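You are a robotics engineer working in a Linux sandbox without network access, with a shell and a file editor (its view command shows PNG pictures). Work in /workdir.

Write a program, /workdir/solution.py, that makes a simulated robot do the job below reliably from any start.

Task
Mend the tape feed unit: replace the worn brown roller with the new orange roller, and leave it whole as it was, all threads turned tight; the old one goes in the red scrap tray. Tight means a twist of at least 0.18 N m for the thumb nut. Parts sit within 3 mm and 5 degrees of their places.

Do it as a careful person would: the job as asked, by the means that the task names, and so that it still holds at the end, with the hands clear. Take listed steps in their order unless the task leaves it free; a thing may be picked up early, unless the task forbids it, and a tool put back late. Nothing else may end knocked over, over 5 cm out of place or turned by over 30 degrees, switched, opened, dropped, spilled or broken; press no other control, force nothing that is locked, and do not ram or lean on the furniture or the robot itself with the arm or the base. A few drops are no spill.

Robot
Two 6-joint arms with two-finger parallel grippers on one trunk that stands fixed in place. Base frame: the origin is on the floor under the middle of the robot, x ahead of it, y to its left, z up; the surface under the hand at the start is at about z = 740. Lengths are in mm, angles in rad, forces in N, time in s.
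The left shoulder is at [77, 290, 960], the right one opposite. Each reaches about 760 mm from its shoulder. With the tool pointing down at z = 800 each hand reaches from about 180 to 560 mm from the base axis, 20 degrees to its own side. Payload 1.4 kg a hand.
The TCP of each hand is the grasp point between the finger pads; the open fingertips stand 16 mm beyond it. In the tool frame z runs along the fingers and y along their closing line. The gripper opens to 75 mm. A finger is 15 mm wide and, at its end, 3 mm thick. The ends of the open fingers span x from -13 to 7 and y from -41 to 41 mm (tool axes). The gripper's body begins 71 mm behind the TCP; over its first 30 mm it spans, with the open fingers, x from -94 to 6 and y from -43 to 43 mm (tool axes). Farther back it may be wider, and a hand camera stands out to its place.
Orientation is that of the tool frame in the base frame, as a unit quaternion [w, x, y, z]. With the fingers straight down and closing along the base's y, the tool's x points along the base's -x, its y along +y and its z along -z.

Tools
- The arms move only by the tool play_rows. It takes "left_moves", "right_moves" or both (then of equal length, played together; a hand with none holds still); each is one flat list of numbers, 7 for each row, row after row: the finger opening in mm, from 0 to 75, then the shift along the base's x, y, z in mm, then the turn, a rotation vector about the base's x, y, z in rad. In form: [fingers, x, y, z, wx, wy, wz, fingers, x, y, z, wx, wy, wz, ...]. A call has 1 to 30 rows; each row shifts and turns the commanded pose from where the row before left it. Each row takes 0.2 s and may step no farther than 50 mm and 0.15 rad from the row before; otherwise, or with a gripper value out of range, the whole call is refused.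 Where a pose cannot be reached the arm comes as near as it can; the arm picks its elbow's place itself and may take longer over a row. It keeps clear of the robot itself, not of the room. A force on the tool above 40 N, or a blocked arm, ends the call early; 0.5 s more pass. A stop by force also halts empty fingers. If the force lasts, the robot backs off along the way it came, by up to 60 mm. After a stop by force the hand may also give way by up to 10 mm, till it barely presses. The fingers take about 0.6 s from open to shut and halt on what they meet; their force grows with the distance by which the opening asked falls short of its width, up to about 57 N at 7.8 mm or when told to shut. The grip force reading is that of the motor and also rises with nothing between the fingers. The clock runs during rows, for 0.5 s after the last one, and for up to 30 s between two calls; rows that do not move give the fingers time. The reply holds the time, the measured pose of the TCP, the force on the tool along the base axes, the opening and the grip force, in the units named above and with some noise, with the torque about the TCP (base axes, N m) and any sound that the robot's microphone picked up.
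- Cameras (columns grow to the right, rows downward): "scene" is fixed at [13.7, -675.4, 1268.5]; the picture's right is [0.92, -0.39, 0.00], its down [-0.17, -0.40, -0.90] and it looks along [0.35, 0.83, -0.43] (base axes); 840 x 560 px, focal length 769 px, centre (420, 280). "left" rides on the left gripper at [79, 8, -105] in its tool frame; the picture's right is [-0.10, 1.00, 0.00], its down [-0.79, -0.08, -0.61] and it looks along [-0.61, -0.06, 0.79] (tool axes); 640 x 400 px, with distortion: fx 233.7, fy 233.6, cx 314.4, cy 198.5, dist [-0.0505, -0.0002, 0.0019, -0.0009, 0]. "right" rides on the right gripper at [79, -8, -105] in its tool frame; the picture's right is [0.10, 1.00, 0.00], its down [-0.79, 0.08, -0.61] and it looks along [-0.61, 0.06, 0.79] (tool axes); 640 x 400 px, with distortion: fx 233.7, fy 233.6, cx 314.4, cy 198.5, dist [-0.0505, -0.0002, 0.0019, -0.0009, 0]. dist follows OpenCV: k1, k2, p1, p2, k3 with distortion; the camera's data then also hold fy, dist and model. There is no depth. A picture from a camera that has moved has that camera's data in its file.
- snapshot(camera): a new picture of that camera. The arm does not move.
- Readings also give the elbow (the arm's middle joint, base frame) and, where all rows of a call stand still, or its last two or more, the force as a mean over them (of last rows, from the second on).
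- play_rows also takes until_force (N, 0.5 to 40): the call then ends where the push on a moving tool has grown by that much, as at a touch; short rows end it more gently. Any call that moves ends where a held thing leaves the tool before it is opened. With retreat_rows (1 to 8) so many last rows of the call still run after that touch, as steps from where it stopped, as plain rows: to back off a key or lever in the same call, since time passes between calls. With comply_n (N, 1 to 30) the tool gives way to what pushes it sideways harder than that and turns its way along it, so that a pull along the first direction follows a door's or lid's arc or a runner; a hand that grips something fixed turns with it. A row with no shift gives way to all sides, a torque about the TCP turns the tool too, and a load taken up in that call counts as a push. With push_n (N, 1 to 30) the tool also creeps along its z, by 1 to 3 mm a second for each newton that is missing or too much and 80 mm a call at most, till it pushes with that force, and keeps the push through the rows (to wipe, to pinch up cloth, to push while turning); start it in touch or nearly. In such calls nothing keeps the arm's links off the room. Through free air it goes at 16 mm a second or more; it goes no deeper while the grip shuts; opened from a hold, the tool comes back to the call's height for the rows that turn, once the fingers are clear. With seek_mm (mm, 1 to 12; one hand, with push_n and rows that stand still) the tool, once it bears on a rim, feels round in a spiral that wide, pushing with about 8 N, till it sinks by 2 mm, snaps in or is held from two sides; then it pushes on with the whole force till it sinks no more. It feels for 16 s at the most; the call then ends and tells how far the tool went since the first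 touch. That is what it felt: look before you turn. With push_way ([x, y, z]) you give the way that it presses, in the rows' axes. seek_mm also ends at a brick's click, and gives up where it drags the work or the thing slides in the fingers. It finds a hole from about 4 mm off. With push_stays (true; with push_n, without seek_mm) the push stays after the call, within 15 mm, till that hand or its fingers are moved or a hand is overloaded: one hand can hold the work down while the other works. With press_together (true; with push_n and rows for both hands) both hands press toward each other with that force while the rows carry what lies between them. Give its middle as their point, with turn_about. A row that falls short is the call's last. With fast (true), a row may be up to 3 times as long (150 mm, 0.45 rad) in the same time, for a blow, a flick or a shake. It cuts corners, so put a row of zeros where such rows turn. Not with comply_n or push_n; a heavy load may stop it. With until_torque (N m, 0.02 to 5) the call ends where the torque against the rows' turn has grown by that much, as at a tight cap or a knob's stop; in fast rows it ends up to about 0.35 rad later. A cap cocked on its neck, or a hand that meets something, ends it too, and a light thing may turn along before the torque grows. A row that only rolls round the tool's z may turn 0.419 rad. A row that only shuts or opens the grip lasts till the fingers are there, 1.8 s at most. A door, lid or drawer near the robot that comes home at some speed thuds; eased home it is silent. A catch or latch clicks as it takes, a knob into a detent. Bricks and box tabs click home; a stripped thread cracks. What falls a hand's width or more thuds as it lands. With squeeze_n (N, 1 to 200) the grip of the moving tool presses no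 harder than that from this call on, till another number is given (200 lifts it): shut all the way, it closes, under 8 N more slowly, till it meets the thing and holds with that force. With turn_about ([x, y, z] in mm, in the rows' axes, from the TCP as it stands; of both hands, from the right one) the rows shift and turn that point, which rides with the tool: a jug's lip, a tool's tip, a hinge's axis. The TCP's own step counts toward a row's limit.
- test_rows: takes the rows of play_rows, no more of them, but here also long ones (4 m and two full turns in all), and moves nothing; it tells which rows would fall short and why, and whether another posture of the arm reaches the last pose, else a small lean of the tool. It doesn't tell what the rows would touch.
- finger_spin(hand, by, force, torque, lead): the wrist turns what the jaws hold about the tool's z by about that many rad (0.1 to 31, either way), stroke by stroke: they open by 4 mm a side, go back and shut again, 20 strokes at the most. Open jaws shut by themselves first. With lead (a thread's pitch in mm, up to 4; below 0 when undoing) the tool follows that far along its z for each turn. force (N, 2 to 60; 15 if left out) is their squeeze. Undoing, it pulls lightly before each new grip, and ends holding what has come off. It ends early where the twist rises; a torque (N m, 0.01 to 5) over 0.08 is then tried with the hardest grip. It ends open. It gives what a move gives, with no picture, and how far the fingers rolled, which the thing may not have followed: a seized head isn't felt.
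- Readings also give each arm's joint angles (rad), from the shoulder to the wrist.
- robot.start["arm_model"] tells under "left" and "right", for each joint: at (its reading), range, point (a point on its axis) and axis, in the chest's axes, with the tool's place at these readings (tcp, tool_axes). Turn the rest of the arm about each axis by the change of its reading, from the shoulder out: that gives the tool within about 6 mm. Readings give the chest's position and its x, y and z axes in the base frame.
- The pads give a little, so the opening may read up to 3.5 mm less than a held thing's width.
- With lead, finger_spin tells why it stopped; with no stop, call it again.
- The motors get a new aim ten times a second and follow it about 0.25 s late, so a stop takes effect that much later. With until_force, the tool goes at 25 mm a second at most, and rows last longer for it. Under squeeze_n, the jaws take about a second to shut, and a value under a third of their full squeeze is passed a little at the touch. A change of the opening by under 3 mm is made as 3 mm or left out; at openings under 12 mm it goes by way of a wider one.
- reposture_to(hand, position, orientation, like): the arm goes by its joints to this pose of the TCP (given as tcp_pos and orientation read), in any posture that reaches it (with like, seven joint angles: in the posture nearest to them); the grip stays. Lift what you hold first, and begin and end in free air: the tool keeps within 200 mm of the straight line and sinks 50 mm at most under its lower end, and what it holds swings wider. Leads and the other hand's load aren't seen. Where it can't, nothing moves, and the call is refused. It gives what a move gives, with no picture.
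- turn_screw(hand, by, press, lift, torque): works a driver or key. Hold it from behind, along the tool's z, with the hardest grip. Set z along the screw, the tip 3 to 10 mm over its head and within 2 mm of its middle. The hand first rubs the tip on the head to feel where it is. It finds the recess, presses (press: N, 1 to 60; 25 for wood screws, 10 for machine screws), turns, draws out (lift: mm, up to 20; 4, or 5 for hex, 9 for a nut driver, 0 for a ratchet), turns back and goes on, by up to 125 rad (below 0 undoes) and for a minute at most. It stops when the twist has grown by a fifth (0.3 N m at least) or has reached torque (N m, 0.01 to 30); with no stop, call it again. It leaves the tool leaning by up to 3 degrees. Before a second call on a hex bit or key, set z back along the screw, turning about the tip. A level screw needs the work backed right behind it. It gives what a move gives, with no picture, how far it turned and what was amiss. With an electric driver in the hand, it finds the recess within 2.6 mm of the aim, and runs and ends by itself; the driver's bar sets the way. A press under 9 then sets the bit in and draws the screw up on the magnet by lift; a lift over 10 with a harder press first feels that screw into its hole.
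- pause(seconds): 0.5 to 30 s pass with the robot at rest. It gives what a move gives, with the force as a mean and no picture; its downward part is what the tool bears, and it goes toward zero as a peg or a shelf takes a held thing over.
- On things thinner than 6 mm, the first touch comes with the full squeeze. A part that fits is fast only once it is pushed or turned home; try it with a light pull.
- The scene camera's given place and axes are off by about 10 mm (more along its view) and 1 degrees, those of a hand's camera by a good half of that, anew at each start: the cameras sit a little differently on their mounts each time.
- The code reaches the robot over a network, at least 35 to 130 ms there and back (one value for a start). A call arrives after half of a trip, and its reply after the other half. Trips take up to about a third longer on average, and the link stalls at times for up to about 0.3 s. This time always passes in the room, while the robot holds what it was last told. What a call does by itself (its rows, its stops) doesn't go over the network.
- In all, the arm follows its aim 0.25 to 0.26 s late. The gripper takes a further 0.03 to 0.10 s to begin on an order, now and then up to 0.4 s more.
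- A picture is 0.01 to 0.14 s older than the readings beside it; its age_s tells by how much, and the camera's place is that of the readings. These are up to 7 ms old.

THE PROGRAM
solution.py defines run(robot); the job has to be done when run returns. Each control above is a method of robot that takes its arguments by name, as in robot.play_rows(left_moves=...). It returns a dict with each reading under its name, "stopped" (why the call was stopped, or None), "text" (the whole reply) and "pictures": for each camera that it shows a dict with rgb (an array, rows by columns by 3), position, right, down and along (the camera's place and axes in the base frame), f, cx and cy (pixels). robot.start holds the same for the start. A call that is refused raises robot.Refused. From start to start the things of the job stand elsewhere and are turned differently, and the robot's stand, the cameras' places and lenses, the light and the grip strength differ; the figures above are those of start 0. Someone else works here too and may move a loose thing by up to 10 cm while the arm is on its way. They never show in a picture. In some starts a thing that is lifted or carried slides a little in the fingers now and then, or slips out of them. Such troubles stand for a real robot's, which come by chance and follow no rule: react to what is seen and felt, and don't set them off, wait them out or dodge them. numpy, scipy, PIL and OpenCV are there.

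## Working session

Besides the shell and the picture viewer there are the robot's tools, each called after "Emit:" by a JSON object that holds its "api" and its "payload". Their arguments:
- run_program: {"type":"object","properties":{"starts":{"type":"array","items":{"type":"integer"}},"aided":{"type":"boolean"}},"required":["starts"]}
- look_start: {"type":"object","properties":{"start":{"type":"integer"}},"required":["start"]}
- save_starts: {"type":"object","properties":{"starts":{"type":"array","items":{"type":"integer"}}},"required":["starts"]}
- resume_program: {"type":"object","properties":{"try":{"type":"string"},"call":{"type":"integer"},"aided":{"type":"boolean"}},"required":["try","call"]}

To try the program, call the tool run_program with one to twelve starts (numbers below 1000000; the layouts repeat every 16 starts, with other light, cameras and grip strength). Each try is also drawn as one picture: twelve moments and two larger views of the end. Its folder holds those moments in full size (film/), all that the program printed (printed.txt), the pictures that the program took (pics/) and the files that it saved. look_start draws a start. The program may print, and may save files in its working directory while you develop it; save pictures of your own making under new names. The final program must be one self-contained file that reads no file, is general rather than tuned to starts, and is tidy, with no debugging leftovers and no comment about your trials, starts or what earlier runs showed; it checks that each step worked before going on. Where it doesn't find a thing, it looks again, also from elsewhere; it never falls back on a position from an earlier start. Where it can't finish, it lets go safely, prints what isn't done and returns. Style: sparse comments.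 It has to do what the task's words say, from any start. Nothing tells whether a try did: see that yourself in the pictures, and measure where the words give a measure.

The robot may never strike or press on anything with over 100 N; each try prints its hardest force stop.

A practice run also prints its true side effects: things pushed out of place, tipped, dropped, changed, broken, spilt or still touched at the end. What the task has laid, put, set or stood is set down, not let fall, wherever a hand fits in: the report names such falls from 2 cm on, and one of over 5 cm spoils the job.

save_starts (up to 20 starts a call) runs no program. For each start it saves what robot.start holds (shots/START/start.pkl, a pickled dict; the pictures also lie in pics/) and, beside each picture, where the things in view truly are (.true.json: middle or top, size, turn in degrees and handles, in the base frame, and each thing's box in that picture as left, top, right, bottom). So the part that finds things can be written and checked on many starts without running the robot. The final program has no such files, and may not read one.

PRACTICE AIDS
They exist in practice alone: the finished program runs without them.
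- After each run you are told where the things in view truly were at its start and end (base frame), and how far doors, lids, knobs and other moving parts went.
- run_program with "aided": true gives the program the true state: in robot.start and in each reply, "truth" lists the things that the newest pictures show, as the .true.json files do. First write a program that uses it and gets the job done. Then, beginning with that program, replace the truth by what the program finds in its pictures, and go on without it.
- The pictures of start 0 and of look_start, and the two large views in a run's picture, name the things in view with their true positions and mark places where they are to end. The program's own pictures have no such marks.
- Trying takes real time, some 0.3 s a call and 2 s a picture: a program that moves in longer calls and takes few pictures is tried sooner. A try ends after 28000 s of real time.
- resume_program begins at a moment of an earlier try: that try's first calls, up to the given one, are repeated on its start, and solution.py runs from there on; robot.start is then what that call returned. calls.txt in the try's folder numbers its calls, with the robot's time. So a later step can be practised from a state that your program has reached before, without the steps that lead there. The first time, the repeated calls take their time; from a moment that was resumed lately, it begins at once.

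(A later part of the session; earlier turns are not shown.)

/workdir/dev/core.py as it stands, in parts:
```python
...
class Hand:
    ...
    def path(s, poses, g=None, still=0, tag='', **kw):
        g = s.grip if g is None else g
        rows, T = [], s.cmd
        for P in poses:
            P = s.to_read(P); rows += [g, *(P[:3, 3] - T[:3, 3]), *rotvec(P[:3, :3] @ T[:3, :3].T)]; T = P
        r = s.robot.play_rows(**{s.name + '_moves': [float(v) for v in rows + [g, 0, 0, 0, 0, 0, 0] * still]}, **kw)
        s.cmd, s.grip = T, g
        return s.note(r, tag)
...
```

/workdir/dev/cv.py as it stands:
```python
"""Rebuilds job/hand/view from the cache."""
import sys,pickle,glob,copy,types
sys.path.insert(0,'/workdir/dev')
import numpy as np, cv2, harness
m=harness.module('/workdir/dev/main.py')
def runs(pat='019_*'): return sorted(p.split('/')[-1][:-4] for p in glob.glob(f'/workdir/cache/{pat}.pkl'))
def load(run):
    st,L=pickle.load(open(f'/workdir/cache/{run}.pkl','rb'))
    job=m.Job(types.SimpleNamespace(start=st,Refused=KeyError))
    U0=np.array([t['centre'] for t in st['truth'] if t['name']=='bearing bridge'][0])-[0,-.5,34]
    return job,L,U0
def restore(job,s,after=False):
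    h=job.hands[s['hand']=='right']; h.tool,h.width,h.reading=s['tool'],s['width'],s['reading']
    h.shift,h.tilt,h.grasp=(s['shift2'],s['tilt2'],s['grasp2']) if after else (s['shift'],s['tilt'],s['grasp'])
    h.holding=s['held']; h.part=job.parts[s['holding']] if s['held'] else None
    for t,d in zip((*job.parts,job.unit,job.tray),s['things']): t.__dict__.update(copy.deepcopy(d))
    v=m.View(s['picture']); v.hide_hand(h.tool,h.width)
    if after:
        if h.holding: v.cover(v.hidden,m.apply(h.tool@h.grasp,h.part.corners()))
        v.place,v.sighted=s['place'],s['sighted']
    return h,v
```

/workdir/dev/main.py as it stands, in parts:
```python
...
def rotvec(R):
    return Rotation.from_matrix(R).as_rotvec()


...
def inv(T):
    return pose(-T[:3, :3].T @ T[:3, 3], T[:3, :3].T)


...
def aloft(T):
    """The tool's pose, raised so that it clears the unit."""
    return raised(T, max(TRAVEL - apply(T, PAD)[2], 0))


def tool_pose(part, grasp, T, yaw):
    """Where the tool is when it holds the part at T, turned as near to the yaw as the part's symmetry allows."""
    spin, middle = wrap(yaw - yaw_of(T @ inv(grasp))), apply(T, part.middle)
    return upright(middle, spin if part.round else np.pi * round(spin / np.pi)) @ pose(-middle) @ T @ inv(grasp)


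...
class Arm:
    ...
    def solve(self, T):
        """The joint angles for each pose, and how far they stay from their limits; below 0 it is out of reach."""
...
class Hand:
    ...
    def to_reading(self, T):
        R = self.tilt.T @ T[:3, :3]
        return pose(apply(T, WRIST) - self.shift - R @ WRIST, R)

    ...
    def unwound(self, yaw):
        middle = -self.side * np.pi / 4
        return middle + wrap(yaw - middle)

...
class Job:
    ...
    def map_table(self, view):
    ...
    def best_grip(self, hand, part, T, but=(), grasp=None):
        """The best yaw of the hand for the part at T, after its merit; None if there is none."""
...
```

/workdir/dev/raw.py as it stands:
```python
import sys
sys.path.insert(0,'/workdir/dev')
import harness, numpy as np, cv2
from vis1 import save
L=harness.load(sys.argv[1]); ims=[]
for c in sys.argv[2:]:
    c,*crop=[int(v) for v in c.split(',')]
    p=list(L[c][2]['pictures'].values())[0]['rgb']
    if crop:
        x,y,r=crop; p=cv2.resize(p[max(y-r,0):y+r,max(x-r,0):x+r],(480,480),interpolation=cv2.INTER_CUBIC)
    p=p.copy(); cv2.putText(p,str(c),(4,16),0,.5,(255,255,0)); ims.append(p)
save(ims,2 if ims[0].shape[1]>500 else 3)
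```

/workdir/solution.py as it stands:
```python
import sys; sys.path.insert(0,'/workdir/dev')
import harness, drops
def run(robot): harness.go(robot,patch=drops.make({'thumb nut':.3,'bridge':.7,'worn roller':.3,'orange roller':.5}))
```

View /workdir/view/b.png

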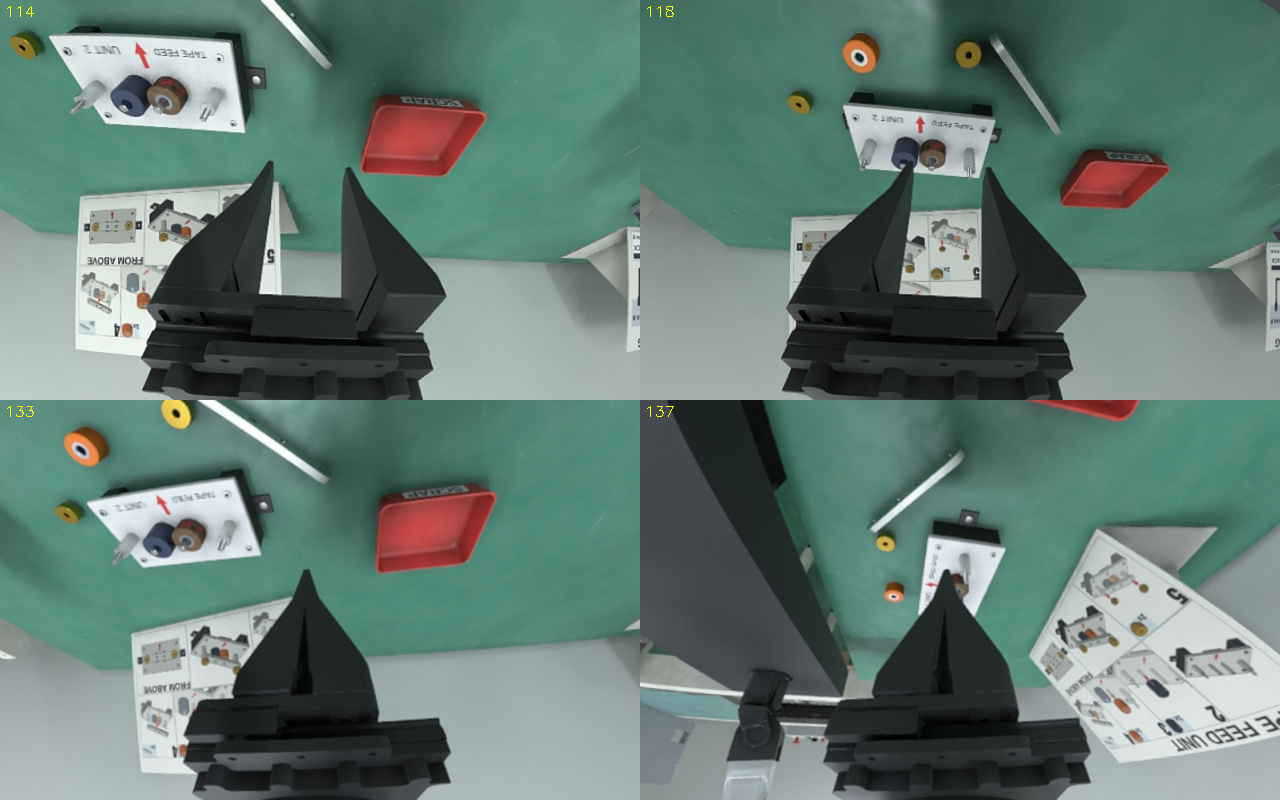

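View /workdir/view/a.png

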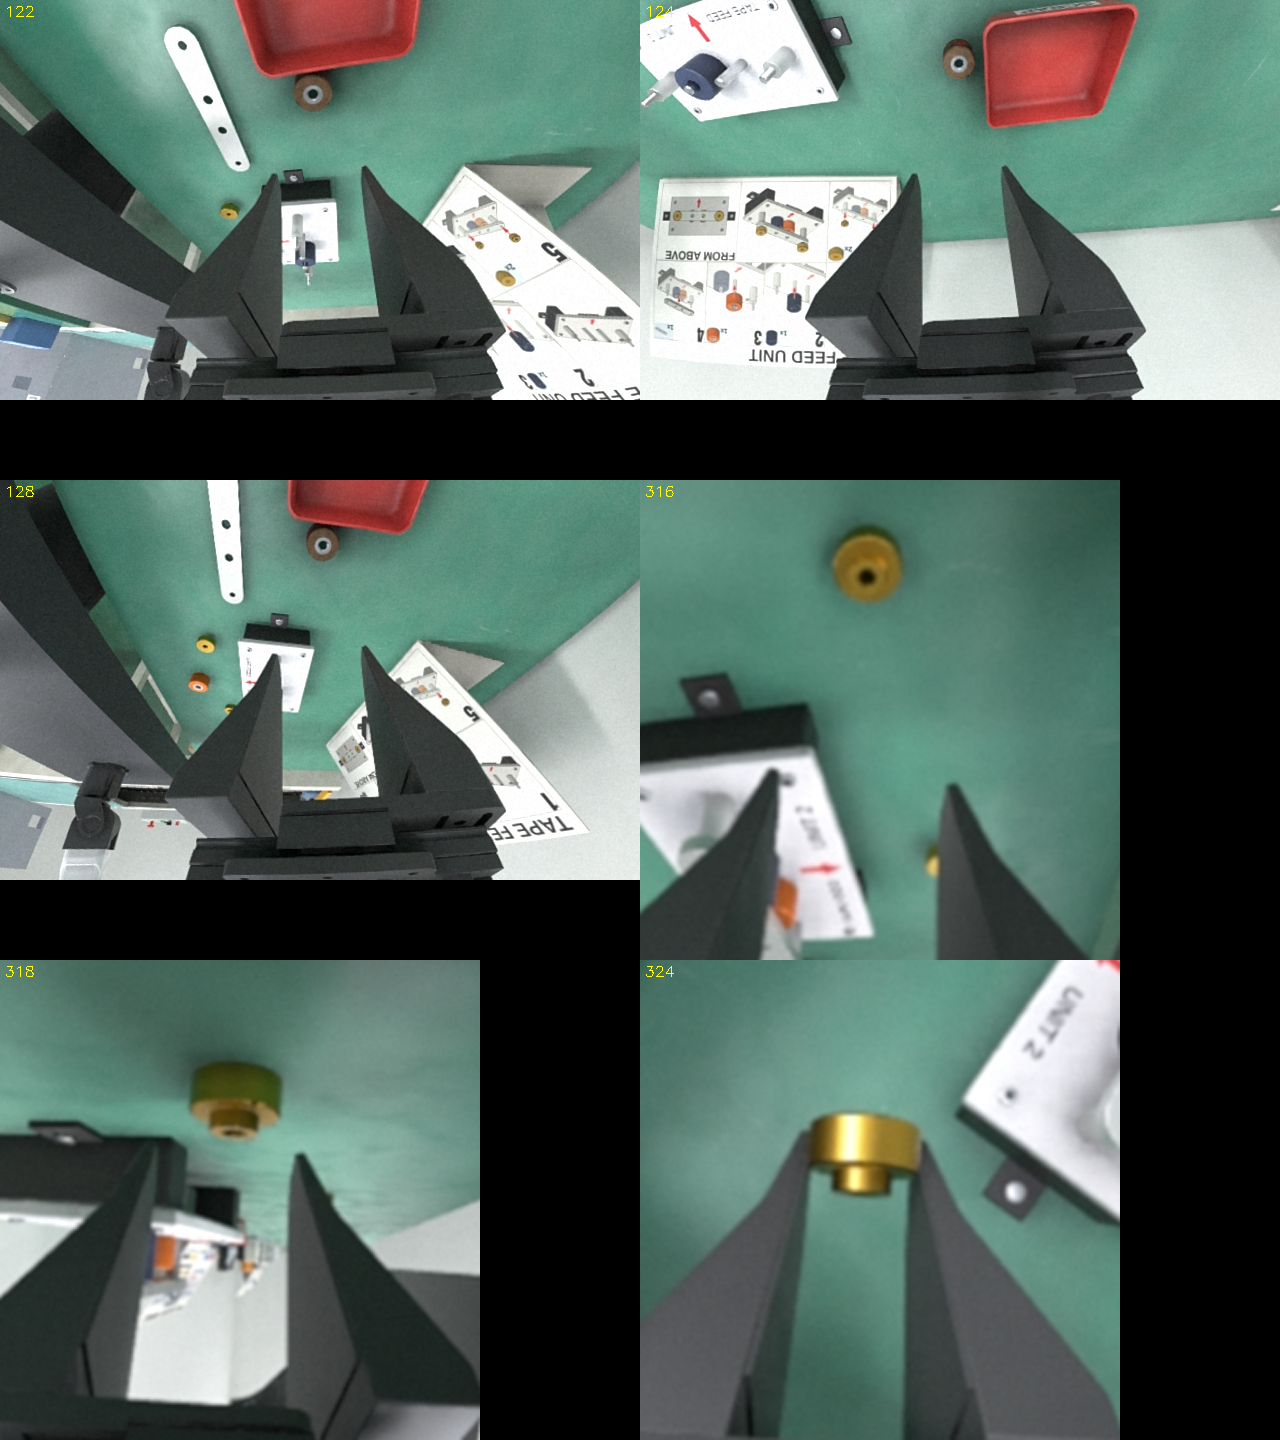

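```bash
cd /workdir/runs; grep -n -B2 -A1 -i 'force' 025_start69/details.txt | grep -v FORCED | cut -c1-240 | head -30; awk '/#140 look/,0' 025_start67/details.txt | cut -c1-200 | head -14
```

```text
31-#27 55.7 r shut<unscrew pad [ 367.1 -150.9  836. ] yaw -85 F [-2.5 -2.2  0.2] tq 0.02 g 24.6  
32-#28 58.2 r unscrew<take_off pad [ 365.8 -150.9  837.8] yaw 135 F [ -7.9  -1.9 -13.9] tq -0.08 g 24.4  
33:#29 59.5 r pull<comes_free pad [ 366.  -149.7  837.7] yaw 135 F [ 0.7 -0.2 -5.7] tq -0.01 g 24.4 stopped in row 2 (right hand): the force on the tool passed its limit at 40 N (the readings are from after the 
34-#30 63.0 r shut<unscrew pad [ 367.5 -151.1  837.9] yaw -85 F [-2.6 -2.8  0.8] tq 0.04 g 24.8  
35-#31 65.6 r unscrew<take_off pad [ 365.8 -150.8  840.5] yaw 135 F [ -5.2  -0.5 -12.4] tq -0.05 g 24.8  
36:#32 66.9 r pull<comes_free pad [ 365.9 -150.3  840. ] yaw 135 F [ 1.2  0.7 -5.8] tq 0.0 g 24.8 stopped in row 3 (right hand): the force on the tool passed its limit at 40 N (the readings are from after the 
37-#33 70.5 r shut<unscrew pad [ 367.2 -150.6  839.2] yaw -85 F [-1.3 -2.1  0.9] tq 0.06 g 24.4  
38-#34 73.0 r unscrew<take_off pad [ 366.1 -151.   841.7] yaw 135 F [ -1.6  -0.6 -13.1] tq -0.08 g 24.4  
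39:#35 74.3 r pull<comes_free pad [ 365.7 -149.7  841.3] yaw 135 F [ 0.8  0.9 -5.6] tq 0.02 g 24.3 stopped in row 3 (right hand): the force on the tool passed its limit at 42 N (the readings are from after the 
40-#36 77.9 r shut<unscrew pad [ 367.3 -151.1  839.3] yaw -85 F [-4.1 -2.3  0.6] tq 0.0 g 24.4  
#140 look find<recover  sighted False shift [-15.  -10.3   5.7] [-2.6 -6.2  5.5]
     spot scrap tray True tray 1.00(0.96)/0.55 [ 54.8 274.5 -41.6] err [  4.8 -25.   -1.1] tilt 0/0
     spot worn roller True [28] roll 1.00(0.98)/0.61 roll 0.96(0.94)/0.57 roll 0.98(0.94)/0.49 [-122.6 -100.7  -21.7] err [-165.7 -302.8    7.3] tilt 90/0
#141 263.7 l move<travel pad [300.7 379.9 971.2] yaw -0 F [-0.7  0.5 -1.3] tq -0.05 g 45.5  
#142 265.6 r move<travel pad [ 246.  -188.   921.4] yaw 0 F [0.7 0.6 1.6] tq 0.05 g 45.5  
#143 look look_closer<recover unit 0.84(0.79)/1.00 unit 0.84(0.80)/1.00 sighted True shift [ 4.3 -2.4  1.2] [-0.6  1.1  0.2]
     spot worn roller False [30] roll 0.81(0.76)/0.38 roll 0.80(0.74)/0.56 roll 0.80(0.74)/0.56  
#144 269.9 r move<travel pad [ 239.6 -181.4  864.6] yaw -49 F [-0.6  0.2  1.7] tq 0.04 g 45.5  
#145 look find<close_in<pick unit 0.99(0.96)/0.58 sighted True shift [ 6.4 -1.7  3.3] [-0.1  0.4  0.1]
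     spot worn roller False [18] roll 1.00(0.99)/0.12 roll 0.82(0.74)/0.54 roll 0.82(0.74)/0.54  
#146 273.7 r move<travel pad [ 246.5 -187.3  918.7] yaw -0 F [1.2 2.6 2.2] tq -0.07 g 45.5  
#147 look find<close_in<pick unit 0.84(0.78)/1.00 unit 0.84(0.80)/1.00 sighted True shift [ 5.7 -4.6  0.8] [-0.4  1.2  0.4]
     lift None roll 0.18(0.16)/1.00 
     spot worn roller False [29] roll 0.76(0.72)/0.41 roll 0.74(0.67)/0.61 roll 0.73(0.66)/0.62  
```

```bash
cd /workdir/runs; awk '/#147 look/,/Done: put the worn/' 025_start67/details.txt | grep -v -E 'move<travel|sink<' | cut -c1-230 | tail -32
```

```text
     spot worn roller False [5] roll 0.00(0.00)/0.00 roll 0.00(0.00)/0.00 roll 0.00(0.00)/0.00  
#172 look find<recover unit 0.96(0.92)/0.92 sighted True shift [ 3.7 -1.1 -0.4] [-0.3  0.6  0.1]
     lift None roll 0.00(0.00)/0.00 
     spot worn roller False [29] roll 0.81(0.76)/0.37 roll 0.79(0.75)/0.39 roll 0.78(0.74)/0.38  
#174 look find<recover unit 0.97(0.93)/0.95 sighted True shift [ 3.5 -2.4  1.2] [-0.6  0.7  0. ]
     lift None roll 0.00(0.00)/0.00 
     spot worn roller False [17] roll 1.00(0.97)/0.25 roll 1.00(0.97)/0.26 roll 1.00(0.94)/0.14  
#176 look find<recover  sighted False shift [ 3.5 -2.4  1.2] [-0.6  0.7  0. ]
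     spot worn roller False [30] roll 1.00(0.98)/0.25 roll 0.50(0.49)/1.00 roll 0.50(0.49)/1.00  
#178 look find<recover unit 1.00(0.98)/0.46 sighted True shift [ 2.7 -4.8 -1. ] [-1.   0.5  0.4]
     lift None roll 0.11(-0.29)/1.00 
     spot worn roller False [18] roll 0.77(0.73)/0.54 roll 0.77(0.73)/0.54 roll 0.77(0.73)/0.54  
#181 look find<recover unit 0.91(0.84)/0.94 sighted True shift [-12.8 -10.1   5.7] [-3.7 -5.4  5.4]
     lift None roll 0.17(0.10)/1.00 
     spot worn roller False [29] roll 0.74(0.68)/0.42 roll 0.74(0.67)/0.41 roll 0.65(0.58)/0.65  
#183 look find<recover  sighted False shift [-12.8 -10.1   5.7] [-3.7 -5.4  5.4]
     spot scrap tray True tray 0.98(0.88)/0.88 [ 38.1 268.9 -45.4] err [-11.9 -30.6  -4.9] tilt 0/0
     spot worn roller False [42] roll 0.72(0.71)/0.63 roll 0.74(0.68)/0.93 roll 0.73(0.67)/0.92  
#185 look find<recover  sighted False shift [-12.8 -10.1   5.7] [-3.7 -5.4  5.4]
     spot worn roller False [66] roll 0.43(0.43)/1.00 roll 0.43(0.42)/1.00 roll 0.44(0.41)/1.00  
#187 look find<recover  sighted False shift [-12.8 -10.1   5.7] [-3.7 -5.4  5.4]
     spot scrap tray True tray 1.00(0.91)/0.73 [ 35.9 265.8 -39. ] err [-14.1 -33.7   1.5] tilt 0/0
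     spot worn roller False [54] roll 0.82(0.81)/0.60 roll 0.82(0.79)/0.60 roll 0.82(0.79)/0.60  
#189 look find<recover  sighted False shift [-12.8 -10.1   5.7] [-3.7 -5.4  5.4]
     spot scrap tray True tray 1.00(0.95)/0.58 [ 51.9 267.8 -43.5] err [  1.9 -31.7  -3. ] tilt 0/0
     spot worn roller False [54] roll 1.00(0.93)/0.82 roll 0.98(0.92)/0.78 roll 1.00(0.91)/1.00  
#191 look find<recover  sighted False shift [-12.8 -10.1   5.7] [-3.7 -5.4  5.4]
     spot scrap tray False tray 0.72(0.59)/1.00 tray 0.75(0.57)/1.00 tray 0.41(0.34)/0.90 tray 0.50(0.37)/1.00  
     spot worn roller True  [ 51.9 267.8 -39.5] err [15.9 57.3  0.5] tilt 0/0
#193 look look_closer<recover  sighted False shift [-12.8 -10.1   5.7] [-3.7 -5.4  5.4]
     spot worn roller False [7] roll 0.00(0.00)/0.00 roll 0.00(0.00)/0.00 roll 0.00(0.00)/0.00  
Done: put the worn roller in the scrap tray.
```

```bash
cd /workdir/runs; echo == 82; tail -22 025_start82/details.txt | cut -c1-220; echo == 79;  grep -B9 -m1 'does not show from close' 025_start79/details.txt | cut -c1-220;  grep -B9 -m1 'fingers missed' 025_start79/details.txt | cut -c1-220; grep -B3 'fell short' 025_start79/details.txt | cut -c1-260
```

```text
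== 82
#253 378.5 l move<travel pad [302.  265.  775.4] yaw 88 F [-0.7 -0.3  2.6] tq 0.02 g 41.2  
#254 look close_in<pick<shift  sighted False shift [-5.2  6.8  1.2] [ 2.1 -0.   1.2]
     spot bridge True [16] brid 1.00(0.96)/1.00 brid 1.00(0.96)/1.00 brid 1.00(0.96)/1.00 [-57.8 197.4 -40.6] err [ 4.2  6.9 -0.6] tilt 0/0
#255 379.9 l move<close_in pad [298.5 265.6 755. ] yaw 89 F [-0.7 -0.1  2.1] tq 0.01 g 41.2  
#256 381.1 l move<close_in pad [298.  266.9 747.2] yaw 88 F [-3.6  0.2  1.6] tq 0.06 g 41.2  
#257 382.9 l shut<pick pad [298.8 267.2 747.3] yaw 88 F [ 0.5 -0.5 -0.1] tq -0.01 g 25.8  
#258 384.7 l move<pick pad [299.  267.7 864.2] yaw 88 F [ 0.6  0.5 -3. ] tq 0.02 g 25.8  
Stopped, because there is no room to put the bridge down. Not done: put the bridge back; screw the first thumb nut tight; screw the second thumb nut tight.
#259 391.1 l move<travel pad [342.4 264.3 864.8] yaw 89 F [-3.4  0.6 -1.4] tq -0.04 g 25.8  
#260 look park<withdraw brid 0.96(0.91)/0.82 sighted False shift [-5.2  6.8  1.2] [ 2.1 -0.   1.2] grasp [1.3 0.1 1.5] [  0.2 -15.4  -0.2] load [-14.3 194.   77.3] -0.5 err [ 4.7  4.5 -0.7] tilt 1/0
#261 393.7 l move<set_down pad [296.6 267.3 757.1] yaw 90 F [ 0.1 -0.5  1. ] tq 0.06 g 25.8  
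#262 394.5 l sink<set_down pad [296.3 267.  753.1] yaw 90 F [-3.6  0.2  1.9] tq 0.01 g 25.8  
#263 395.3 l sink<set_down pad [296.4 267.1 750.3] yaw 90 F [ 1.9  0.8 -2.9] tq 0.0 g 25.8  
#264 396.1 l sink<set_down pad [296.8 267.3 747.1] yaw 90 F [0.1 0.4 2.7] tq 0.02 g 25.8  
#265 396.9 l sink<set_down pad [296.5 266.5 746.5] yaw 90 F [-1.8  0.9 13.6] tq 0.03 g 25.8  
#266 397.7 l sink<set_down pad [296.5 266.4 746.5] yaw 90 F [-0.7  0.5 14.1] tq 0.05 g 25.8  
#267 400.0 l release<set_down pad [296.9 267.5 747.3] yaw 90 F [-0.3 -0.6  0.5] tq 0.01 g 40.7  
#268 401.5 l move<set_down pad [297.2 267.3 862.5] yaw 90 F [-0.6  0.  -3. ] tq -0.02 g 40.7  
#269 look find<park<withdraw  sighted False shift [-5.2  6.8  1.2] [ 2.1 -0.   1.2]
     spot bridge True [16] brid 1.00(0.96)/1.00 brid 1.00(0.96)/1.00 brid 1.00(0.95)/1.00 [-57.2 199.  -40.5] err [ 6.8  7.5 -0.5] tilt 0/0
#270 405.0 l move<travel pad [300.9 378.6 969.6] yaw -0 F [-3.  -1.7 -1.5] tq 0.03 g 40.7  
wall 837.3089780807495
== 79
Trying again: the left hand fell short.
#339 499.4 l move<recover pad [203.4  92.6 863.8] yaw 60 F [-0.2 -0.7 -2.9] tq 0.0 g 40.6  
#340 502.9 l move<travel pad [299.5 379.1 970.5] yaw 0 F [-1.1 -0.6 -1.9] tq 0.04 g 40.6  
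#341 506.5 r move<travel pad [201.8  90.7 865.5] yaw -45 F [-4.2 -3.9  0.1] tq 0.07 g 39.8  
#342 look find<close_in<pick unit 0.88(0.85)/0.32 unit 0.90(0.89)/0.32 sighted False shift [0.5 0.1 0.9] [-0.6 -2.  -2.8]
     spot thumb nut True [26] nut 0.81(0.80)/1.00 nut 0.75(0.71)/1.00 nut 0.74(0.71)/1.00 [-167.4   32.6  -38.3] err [3.6 4.1 1.7] tilt 0/180
#343 508.4 r move<travel pad [205.4  93.4 785.3] yaw -45 F [-0.9 -0.8  1.4] tq 0.01 g 39.8  
#344 look close_in<pick<shift unit 0.80(0.75)/0.38 unit 0.88(0.86)/0.38 sighted True shift [ 6.2 -2.7 -1. ] [-1.1  0.1 -1.8]
     spot thumb nut False [79] nut 0.74(0.67)/1.00 nut 0.71(0.67)/1.00 nut 0.72(0.67)/1.00  
Trying again: the thumb nut does not show from close by.
#368 look find<close_in<pick unit 0.00(0.00)/0.00 unit 0.00(0.00)/0.00 sighted False shift [22.9 15.4 -6.8] [0.9 6.5 3.1]
     spot thumb nut True nut 1.00(0.99)/1.00 [-176.4   31.1  -37.6] err [-5.4  2.6  2.4] tilt 0/180
#369 549.1 l move<travel pad [197.7  92.5 785.2] yaw 0 F [-1.1 -0.4  1.6] tq 0.0 g 40.6  
#370 look close_in<pick<shift unit 0.00(0.00)/0.00 unit 0.00(0.00)/0.00 sighted False shift [22.9 15.4 -6.8] [0.9 6.5 3.1]
     spot thumb nut True [26] nut 1.00(0.96)/1.00 nut 0.98(0.95)/1.00 nut 0.70(0.65)/1.00 [-174.9   32.3  -34.4] err [-3.9  3.8  5.6] tilt 0/180
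#371 551.0 l move<close_in pad [199.1  93.3 768.5] yaw 0 F [-2.3  1.3  1.7] tq -0.01 g 40.6  
#372 552.1 l move<close_in pad [197.5  92.9 762. ] yaw -0 F [-1.4  0.7  2.4] tq -0.05 g 40.6  
#373 553.9 l shut<pick pad [198.5  91.6 760.8] yaw -0 F [-3.3  3.   1.3] tq 0.03 g 0.0  
#374 554.9 l release<shut pad [197.6  92.6 761.5] yaw 0 F [-0.7 -0.7  1.1] tq -0.01 g 40.0  
Trying again: the fingers missed the thumb nut.
#142 look find<close_in<pick unit 0.36(0.22)/0.50 unit 0.97(0.94)/0.49 sighted True shift [31.8 24.3 -8.1] [0.3 7.3 2.4]
     spot orange roller True roll 1.00(0.96)/1.00 [-150.5  -45.   -38.3] err [1.5 0.5 1.7] tilt 0/0
#143 240.2 l move<travel pad [225.9  18.8 804.2] yaw -91 F [1.5 0.7 2.8] tq -0.05 g 46.0  row 3 (row 3: the arm would meet the robot's body; short by 20.0 mm and 0.017 rad)
Trying again: the left hand fell short.
--
     lift None nut 0.00(0.00)/0.00 
     spot thumb nut True [26] nut 0.98(0.92)/1.00 nut 1.00(0.91)/1.00 nut 0.73(0.70)/1.00 [-170.2   30.1  -39.6] err [0.8 1.6 0.4] tilt 0/180
#338 498.6 l move<travel pad [204.   92.1 860.5] yaw 60 F [-0.2 -1.6  2.2] tq -0.01 g 40.6  row 25 (row 25: the arm would meet the robot's body; short by 24.0 mm and 0.0 rad)
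Trying again: the left hand fell short.
```

```bash
cd /workdir/runs; echo == 82; awk '/Done: put the orange/,0' 025_start82/details.txt | head -8| cut -c1-220; echo == 80; awk '/FORCED DROP of orange/,0' 025_start80/details.txt | grep -v 'sink<' | awk '/Done: put the orange/,0' | head -75 | cut -c1-230
```

```text
== 82
Done: put the orange roller on.
#250 373.8 r move<travel pad [ 299.3 -381.9  971.1] yaw -0 F [-4.   1.9 -3.2] tq -0.08 g 46.1  
#251 377.0 l move<travel pad [297.6 264.3 864.9] yaw 88 F [3.3 0.6 0.6] tq -0.05 g 41.2  
#252 look find<close_in<pick  sighted False shift [-5.2  6.8  1.2] [ 2.1 -0.   1.2]
     spot bridge True [16] brid 1.00(0.96)/1.00 brid 1.00(0.96)/1.00 brid 1.00(0.95)/1.00 [-55.5 197.8 -40.7] err [ 6.5  7.3 -0.7] tilt 0/0
#253 378.5 l move<travel pad [302.  265.  775.4] yaw 88 F [-0.7 -0.3  2.6] tq 0.02 g 41.2  
#254 look close_in<pick<shift  sighted False shift [-5.2  6.8  1.2] [ 2.1 -0.   1.2]
     spot bridge True [16] brid 1.00(0.96)/1.00 brid 1.00(0.96)/1.00 brid 1.00(0.96)/1.00 [-57.8 197.4 -40.6] err [ 4.2  6.9 -0.6] tilt 0/0
== 80
Done: put the orange roller on.
#227 337.2 l move<travel pad [363.1 -17.2 863.9] yaw -90 F [-0.6  0.8 -2.7] tq -0.01 g 46.1  
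#228 341.6 l move<travel pad [318.8 157.6 865. ] yaw 41 F [-4.   3.2 -0.8] tq -0.04 g 41.0  
#229 look find<close_in<pick  sighted False shift [-3.7  9.1 -2.1] [-0.   0.6  1.4]
     spot bridge True [7] brid 1.00(0.96)/0.50 brid 1.00(0.94)/0.51 brid 1.00(0.91)/0.51 [-90.4 157.  -43. ] err [-1.4  6.5 -3. ] tilt 0/0
#230 342.9 l move<travel pad [316.5 161.  771. ] yaw 42 F [ 2.  -1.4  1. ] tq -0.06 g 41.0  
#231 look close_in<pick<shift  sighted False shift [-3.7  9.1 -2.1] [-0.   0.6  1.4]
     spot bridge True [16] brid 1.00(0.96)/0.63 brid 1.00(0.96)/0.69 brid 1.00(0.92)/0.63 [-90.4 155.2 -44.4] err [-1.4  4.7 -4.4] tilt 0/0
#232 344.4 l move<close_in pad [316.4 161.5 751.5] yaw 42 F [ 0.5 -1.1 -0.2] tq 0.11 g 41.0  
#233 345.5 l move<close_in pad [317.6 161.2 744.3] yaw 42 F [-2.1  1.7  7.8] tq 0.04 g 41.0  
#234 347.6 l shut<pick pad [314.2 164.8 744.4] yaw 41 F [-2.6  0.6  5.3] tq 0.04 g 25.3  
#235 349.1 l move<pick pad [316.4 163.2 809.1] yaw 41 F [ 0.8  0.3 -1. ] tq 0.02 g 1.5 stopped in row 4 (left hand): the held thing left the tool; the commanded pose is now the measured one 
Trying again: the bridge slipped out of the fingers.
#236 350.3 l release<recover pad [316.4 163.3 809. ] yaw 41 F [-0.4 -0.7 -0.2] tq 0.02 g 41.3  
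#237 351.6 l move<recover pad [315.9 164.4 863.3] yaw 41 F [ 1.7 -0.9 -2. ] tq -0.03 g 41.3  
#238 look find<recover  sighted False shift [-3.7  9.1 -2.1] [-0.   0.6  1.4]
     spot bridge False [10] brid 0.39(0.38)/0.75 brid 0.29(0.26)/0.66 brid 0.25(0.22)/0.66  
#239 353.7 l move<travel pad [273.6 125.6 921. ] yaw 0 F [ 2.4 -1.6 -0.7] tq 0.06 g 41.3  
#240 look find<recover  sighted False shift [-3.7  9.1 -2.1] [-0.   0.6  1.4]
     spot bridge True [16] brid 1.00(0.96)/1.00 brid 1.00(0.95)/0.92 brid 1.00(0.95)/0.92 [-88.8 160.6 -43. ] err [-0.8  6.1 -3. ] tilt 0/0
#241 356.5 l move<travel pad [310.9 161.7 865.4] yaw 42 F [0.3 0.9 1.3] tq -0.04 g 41.3  
#242 look find<close_in<pick  sighted False shift [-3.7  9.1 -2.1] [-0.   0.6  1.4]
     spot bridge True [16] brid 1.00(0.96)/0.75 brid 1.00(0.96)/0.71 brid 1.00(0.95)/0.71 [-91.1 159.1 -44.6] err [-3.1  4.6 -4.6] tilt 0/0
#243 358.0 l move<travel pad [308.6 159.8 768.9] yaw 42 F [-0.3 -0.1  1.6] tq -0.04 g 41.3  
#244 look close_in<pick<shift  sighted False shift [-3.7  9.1 -2.1] [-0.   0.6  1.4]
     spot bridge True [16] brid 1.00(0.96)/0.69 brid 1.00(0.96)/0.75 brid 1.00(0.95)/0.69 [-90.8 157.4 -44.7] err [-2.8  2.9 -4.7] tilt 0/0
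#245 359.4 l move<close_in pad [308.8 158.5 750.9] yaw 42 F [0.5 1.9 2.8] tq -0.02 g 41.3  
#246 360.5 l move<close_in pad [309.  156.6 743.7] yaw 42 F [0.  1.5 3.5] tq -0.06 g 41.3  
#247 362.2 l shut<pick pad [308.9 156.2 743.6] yaw 43 F [-1.1  0.4  3.8] tq -0.02 g 25.5  
#248 364.2 l move<pick pad [308.6 155.3 863.7] yaw 43 F [ 0.6  0.6 -4.2] tq -0.06 g 25.5  
#249 368.6 l move<travel pad [335.  270.7 864.4] yaw 90 F [-4.2 -0.9 -1.5] tq 0.01 g 25.5  
#250 look park<shift<fetch brid 0.80(0.73)/0.59 brid 0.80(0.73)/0.59 sighted False shift [-3.7  9.1 -2.1] [-0.   0.6  1.4] grasp [45.7  0.7  1.9] [  0.1 -14.8   0.6] load [-30.  254.   75.9] -0.6 err [-2.   3.5 -6.1] tilt 0/1
#251 371.1 l move<set_down pad [289.  269.4 758.2] yaw 91 F [-0.5  0.8  0.3] tq -0.04 g 25.5  
Trying FORCED DROP of bridge at [-76. 254. -37.] #253
Trying again: the bridge slipped out of the fingers.
#256 376.3 l release<recover pad [290.1 267.6 751. ] yaw 91 F [-0.3 -0.4  0.3] tq 0.01 g 40.5  
#257 378.4 l move<recover pad [290.5 267.  863.6] yaw 91 F [ 0.3  0.5 -2.2] tq -0.02 g 40.5  
#258 look find<recover  sighted False shift [-3.7  9.1 -2.1] [-0.   0.6  1.4]
     spot bridge True [7] brid 1.00(0.96)/0.75 brid 1.00(0.94)/0.73 brid 1.00(0.93)/0.73 [-77.1 255.1 -46. ] err [-5.1  5.6 -6. ] tilt 0/0
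#259 383.9 l move<travel pad [286.9 226.6 864.9] yaw -74 F [ 4.4 -1.1 -0.9] tq 0.06 g 0.0  
#260 look drag_clear<shift<fetch  sighted False shift [-3.7  9.1 -2.1] [-0.   0.6  1.4]
#261 386.1 l move<drag_clear pad [287.2 226.5 774.6] yaw -75 F [-0.5  0.5  2. ] tq 0.01 g 0.0  
#262 look drag_clear<shift<fetch  sighted False shift [-3.7  9.1 -2.1] [-0.   0.6  1.4]
#263 387.2 l move<drag_clear pad [286.9 227.7 757. ] yaw -74 F [-1.6 -1.6  1.9] tq 0.08 g 0.0  
#268 390.9 l drag_clear<shift pad [286.9 228.3 750.4] yaw -75 F [-1.5 -1.6 15.8] tq -0.02 g 0.0  
#269 391.7 l drag_clear<shift pad [287.  229.5 750.3] yaw -74 F [-3.  -4.7 18.7] tq -0.03 g 0.0  
#270 392.4 l drag_clear<shift pad [287.  230.2 750.2] yaw -74 F [-1.  -8.2 19.5] tq 0.04 g 0.0  
#271 393.2 l drag_clear<shift pad [285.9 230.9 750. ] yaw -74 F [-2.3 -8.  22.3] tq 0.01 g 0.0  
#272 393.9 l drag_clear<shift pad [284.6 232.6 749.2] yaw -74 F [ -0.8 -10.6  25.1] tq 0.06 g 0.0  
#273 394.7 l drag_clear<shift pad [284.5 233.  749.2] yaw -74 F [ -1.7 -10.9  27.4] tq 0.04 g 0.0  
#274 395.4 l drag_clear<shift pad [285.6 240.4 749.5] yaw -74 F [ -0.2 -10.2  22.8] tq 0.05 g 0.0  
#275 396.2 l drag_clear<shift pad [286.7 246.8 749.5] yaw -74 F [-1.2 -9.3 23.2] tq 0.07 g 0.0  
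#276 396.9 l drag_clear<shift pad [286.2 248.  748.9] yaw -74 F [ -1.  -12.3  27.8] tq 0.08 g 0.0  
#277 397.7 l drag_clear<shift pad [286.9 253.4 748.8] yaw -74 F [ -0.5 -13.1  28.3] tq 0.05 g 0.0  
#278 399.9 l move<drag_clear pad [286.8 254.2 863.2] yaw -74 F [ 0.8  0.  -2.8] tq -0.04 g 0.0  
#279 400.8 l release<drag_clear pad [287.1 253.8 864.6] yaw -74 F [-2.5  1.6 -1.4] tq 0.02 g 41.3  
#280 look find<drag_clear<shift  sighted False shift [-3.7  9.1 -2.1] [-0.   0.6  1.4]
     spot bridge True [16] brid 1.00(0.96)/1.00 brid 1.00(0.96)/1.00 brid 1.00(0.95)/1.00 [-72.5 282.6 -43.6] err [-2.5  5.1 -3.6] tilt 0/0
#281 402.3 l move<travel pad [287.6 252.5 864.9] yaw -75 F [ 0.7 -0.2  0.8] tq -0.06 g 7.1  
#282 look drag_clear<shift<fetch  sighted False shift [-3.7  9.1 -2.1] [-0.   0.6  1.4]
#283 404.5 l move<drag_clear pad [287.  253.7 775.7] yaw -75 F [-1.4 -0.7  2.5] tq 0.02 g 0.0  
#284 look drag_clear<shift<fetch  sighted False shift [-3.7  9.1 -2.1] [-0.   0.6  1.4]
#285 405.6 l move<drag_clear pad [287.3 253.  757.5] yaw -75 F [-0.3  0.5  1.7] tq 0.03 g 0.0  
#290 409.3 l drag_clear<shift pad [287.2 252.4 750.4] yaw -75 F [-0.5  0.  12.6] tq 0.0 g 0.0  
#291 410.1 l drag_clear<shift pad [287.  253.2 750.4] yaw -75 F [ 2.5 -4.  10.2] tq 0.01 g 0.0  
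#292 410.8 l drag_clear<shift pad [286.6 254.1 750.7] yaw -75 F [ 2.  -4.9 11.3] tq 0.08 g 0.0  
#293 411.6 l drag_clear<shift pad [285.5 254.4 750.5] yaw -75 F [ 2.7 -4.1 11.7] tq 0.09 g 0.0  
#294 412.3 l drag_clear<shift pad [284.8 255.  750.6] yaw -75 F [ 2.8 -4.6 12.4] tq 0.09 g 0.0  
#295 413.1 l drag_clear<shift pad [284.2 255.5 750.4] yaw -75 F [ 3.1 -6.  14. ] tq 0.07 g 0.0  
#296 413.8 l drag_clear<shift pad [282.3 256.2 749.9] yaw -75 F [ 2.3 -6.5 12. ] tq 0.02 g 0.0  
#297 414.6 l drag_clear<shift pad [280.7 257.9 749.3] yaw -75 F [ 2.9 -6.7 14. ] tq 0.03 g 0.0  
#298 415.3 l drag_clear<shift pad [275.2 263.5 750. ] yaw -75 F [ 5.1 -2.8 10.5] tq -0.01 g 0.0  
#299 416.1 l drag_clear<shift pad [273.5 264.7 749.9] yaw -75 F [ 4.2 -5.9 11. ] tq 0.04 g 0.0  
#300 416.8 l drag_clear<shift pad [269.1 269.  749.8] yaw -75 F [ 4.2 -2.1 11.5] tq -0.03 g 0.0  
#301 419.0 l move<drag_clear pad [269.4 268.1 864.4] yaw -75 F [-0.6  0.9 -2.4] tq 0.01 g 0.0  
```

```bash
cd /workdir/runs; echo == 66; grep -B6 -A1 'does not show from close' 025_start66/details.txt | grep -v '^#[0-9]* [0-9.]* . move<recover' | cut -c1-200 | head -44; tail -3 025_start66/details.txt | cut -c1-200; grep Done 025_start66/details.txt | tail -2; cd ../dev; for r in 66 67 69 78 79 80 82; do python cache2.py 025_start$r >/dev/null 2>&1; done; ls ../cache | grep ^025
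```

```text
== 66
#176 look find<close_in<pick unit 0.91(0.86)/1.00 sighted True shift [-4.4  8.1  0.4] [1.2 0.4 1.5]
     lift None roll 0.00(0.00)/0.00 
     spot orange roller True roll 0.98(0.96)/1.00 [-139.9  -47.9  -38.8] err [1.1 0.6 1.2] tilt 0/0
#177 290.6 l move<travel pad [214.4  21.8 780.9] yaw 0 F [-0.7 -0.1  2.7] tq 0.0 g 45.9  
#178 look close_in<pick<shift unit 0.00(0.00)/0.00 unit 0.60(0.55)/0.15 sighted False shift [-4.4  8.1  0.4] [1.2 0.4 1.5]
     spot orange roller False [31] roll 0.38(0.37)/1.00 roll 0.40(0.36)/1.00 roll 0.41(0.36)/1.00  
Trying again: the orange roller does not show from close by.
--
#388 519.4 l move<travel pad [325.6 -30.7 864.4] yaw -89 F [ 2.1 -1.5 -0.6] tq 0.05 g 39.9  
#389 look find<close_in<pick unit 0.97(0.97)/0.56 sighted True shift [-7.   4.9 -2. ] [ 2.3 -0.4  1.6]
     spot thumb nut True nut 1.00(0.99)/0.57 [-32.4 -98.8 -40.2] 
#390 520.7 l move<travel pad [323.3 -27.8 781.3] yaw -90 F [-1.   1.8  2. ] tq 0.03 g 39.9  
#391 look close_in<pick<shift unit 1.00(0.99)/0.46 sighted True shift [-5.5  5.4 -0.2] [2.3 0.  1.5]
     spot thumb nut False nut 1.00(1.00)/0.25 nut 1.00(0.99)/0.24  
Trying again: the thumb nut does not show from close by.
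#393 524.3 l move<travel pad [323.9 -31.  865. ] yaw -105 F [ 4.4 -6.7  0.7] tq 0.05 g 39.9  
#394 look find<close_in<pick unit 1.00(1.00)/0.56 sighted True shift [-6.9  4.7 -2.1] [ 2.4 -0.3  1.6]
     spot thumb nut True nut 1.00(0.99)/0.54 [-32.5 -98.5 -39.9] 
#395 525.6 l move<travel pad [323.8 -31.4 783.4] yaw -105 F [-4.5  3.4  2. ] tq 0.02 g 39.9  
#396 look close_in<pick<shift unit 1.00(0.98)/0.50 sighted True shift [-6.6  4.3 -1. ] [ 2.5 -0.1  1.4]
     spot thumb nut False nut 1.00(1.00)/0.29 nut 1.00(0.99)/0.29  
Trying again: the thumb nut does not show from close by.
#398 528.8 l move<travel pad [325.7 -31.  868.2] yaw -91 F [-5.9  6.3 -1.8] tq -0.08 g 39.9  
#399 look find<close_in<pick unit 0.99(0.98)/0.49 sighted True shift [-9.   3.8 -0.7] [ 2.2 -0.4  1.2]
     spot thumb nut True nut 0.96(0.96)/0.57 [-32.6 -98.8 -40.1] 
#400 530.1 l move<travel pad [325.2 -30.  782.7] yaw -90 F [-0.7  0.1  2.8] tq -0.01 g 39.9  
#401 look close_in<pick<shift unit 1.00(0.99)/0.45 sighted True shift [-7.5  3.9 -0.4] [2.4 0.  1.2]
     spot thumb nut False nut 1.00(1.00)/0.26 nut 1.00(0.99)/0.25  
Trying again: the thumb nut does not show from close by.
#403 533.1 l move<travel pad [324.6 -30.2 864.4] yaw -90 F [ 4.4 -4.1  1.1] tq -0.05 g 39.9  
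#404 look find<close_in<pick unit 0.99(0.98)/0.57 sighted True shift [-5.8  5.3 -1.6] [2.2 0.  1.5]
     spot thumb nut True nut 1.00(1.00)/0.53 [-32.6 -98.8 -39.8] 
#405 534.5 l move<travel pad [325.  -29.8 786.4] yaw -90 F [-0.4  1.2  2.8] tq -0.01 g 39.9  
#406 look close_in<pick<shift unit 1.00(0.99)/0.45 sighted True shift [-5.5  5.2 -0.2] [ 2.3 -0.   1.6]
     spot thumb nut False nut 1.00(1.00)/0.29 nut 1.00(0.99)/0.30  
Trying again: the thumb nut does not show from close by.
Done: screw the second thumb nut tight.
#563 823.1 l move<travel pad [303.  381.2 968.9] yaw 0 F [-3.8 -0.2 -1.6] tq 0.02 g 39.6  
wall 1567.3163516521454
Done: screw the first thumb nut tight.
Done: screw the second thumb nut tight.
025_start66.pkl
025_start67.pkl
025_start69.pkl
025_start78.pkl
025_start79.pkl
025_start80.pkl
025_start82.pkl
```

```bash
cd /workdir/dev; cat > t40.py <<'E'
import sys,time; sys.path.insert(0,'/workdir/dev')
from cv import *
np.set_printoptions(precision=2,suppress=True,linewidth=200)
job,L,U0=load('025_start82'); b=job.bridge
for s in L:
    h,v=restore(job,s,True)
    if job.unit.pose is not None and s['n']<12: job.map_table(v)
    if s['n']==254: break
for hand in job.hands:
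    print(hand.name,hand.shift,np.degrees(m.rotvec(hand.tilt)))
    for yaw in (-np.pi/2,np.pi/2):
        P=m.tool_pose(b,b.grasp,b.seat,hand.unwound(yaw)); q,mg=hand.arm.solve(np.array([hand.to_reading(P),hand.to_reading(m.aloft(P))])); print(yaw,mg,q[0])
    print(job.best_grip(hand,b,b.seat),job.best_grip(hand,b,b.pose))
print(job.hands[0].arm.range.T)
print([(p.name,(m.inv(job.unit.pose)@p.pose)[:3,3]) for p in job.parts])
import harness
Lg=harness.load('025_start80'); last=None
for i,(n,k,r) in enumerate(Lg):
    for t in r.get('truth') or []:
        if t['name']=='leaflet' and (last is None or np.abs(np.array(t['centre'])-last).max()>.5): last=np.array(t['centre']); print(i,t)
E
python t40.py; python raw.py 025_start79 342,320,150,80 344,320,170,80 368,320,150,80 370,320,170,80; cp ../view/a.png ../view/b.png; python raw.py 025_start66 176 178 389 391
```

```text
left [-5.23  6.84  1.21] [ 2.11 -0.05  1.23]
-1.5707963267948966 [0.89 0.72] [ 0.66  0.5   1.81  0.65  1.33 -0.91]
1.5707963267948966 [-0.18 -0.18] [0.67 0.6  1.66 1.03 1.75 2.24]
(14.0, -1.5707963267948966) (14.0, -1.6058005017350938)
right [ 5.24 -5.28 -9.28] [-4.73  3.57  0.62]
-1.5707963267948966 [-0.45 -0.45] [0.91 0.93 1.02 1.3  1.73 2.51]
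1.5707963267948966 [0.81 0.65] [ 0.9   0.76  1.34  0.72  1.41 -0.64]
(14.0, 1.5707963267948966) None
[[-2.58 -1.54  0.03 -1.54  0.03 -2.06]
 [ 3.02  2.06  3.05  1.54  3.11  2.06]]
[('orange roller', array([ 0. , 16.5,  0. ])), ('worn roller', array([ 56.25, 307.27, -35.88])), ('bridge', array([-55.47, 197.84, -40.73])), ('thumb nut', array([ -60.86, -137.39,  -45.25])), ('thumb nut', array([-104.89,   45.84,  -40.92]))]
0 {'name': 'leaflet', 'centre': [566.0, -109.0, 873.0], 'size': [420.0, 193.0, 265.0], 'yaw': -94.0, 'tilt': 0, 'foot_top_z': [740.0, 1005.0]}
179 {'name': 'leaflet', 'centre': [566.0, -110.0, 873.0], 'size': [420.0, 193.0, 265.0], 'yaw': -94.0, 'tilt': 0, 'foot_top_z': [740.0, 1005.0]}
190 {'name': 'leaflet', 'centre': [568.0, -110.0, 873.0], 'size': [420.0, 193.0, 265.0], 'yaw': -95.0, 'tilt': 0, 'foot_top_z': [740.0, 1005.0]}
191 {'name': 'leaflet', 'centre': [572.0, -111.0, 873.0], 'size': [420.0, 193.0, 265.0], 'yaw': -96.0, 'tilt': 0, 'foot_top_z': [740.0, 1005.0]}
```

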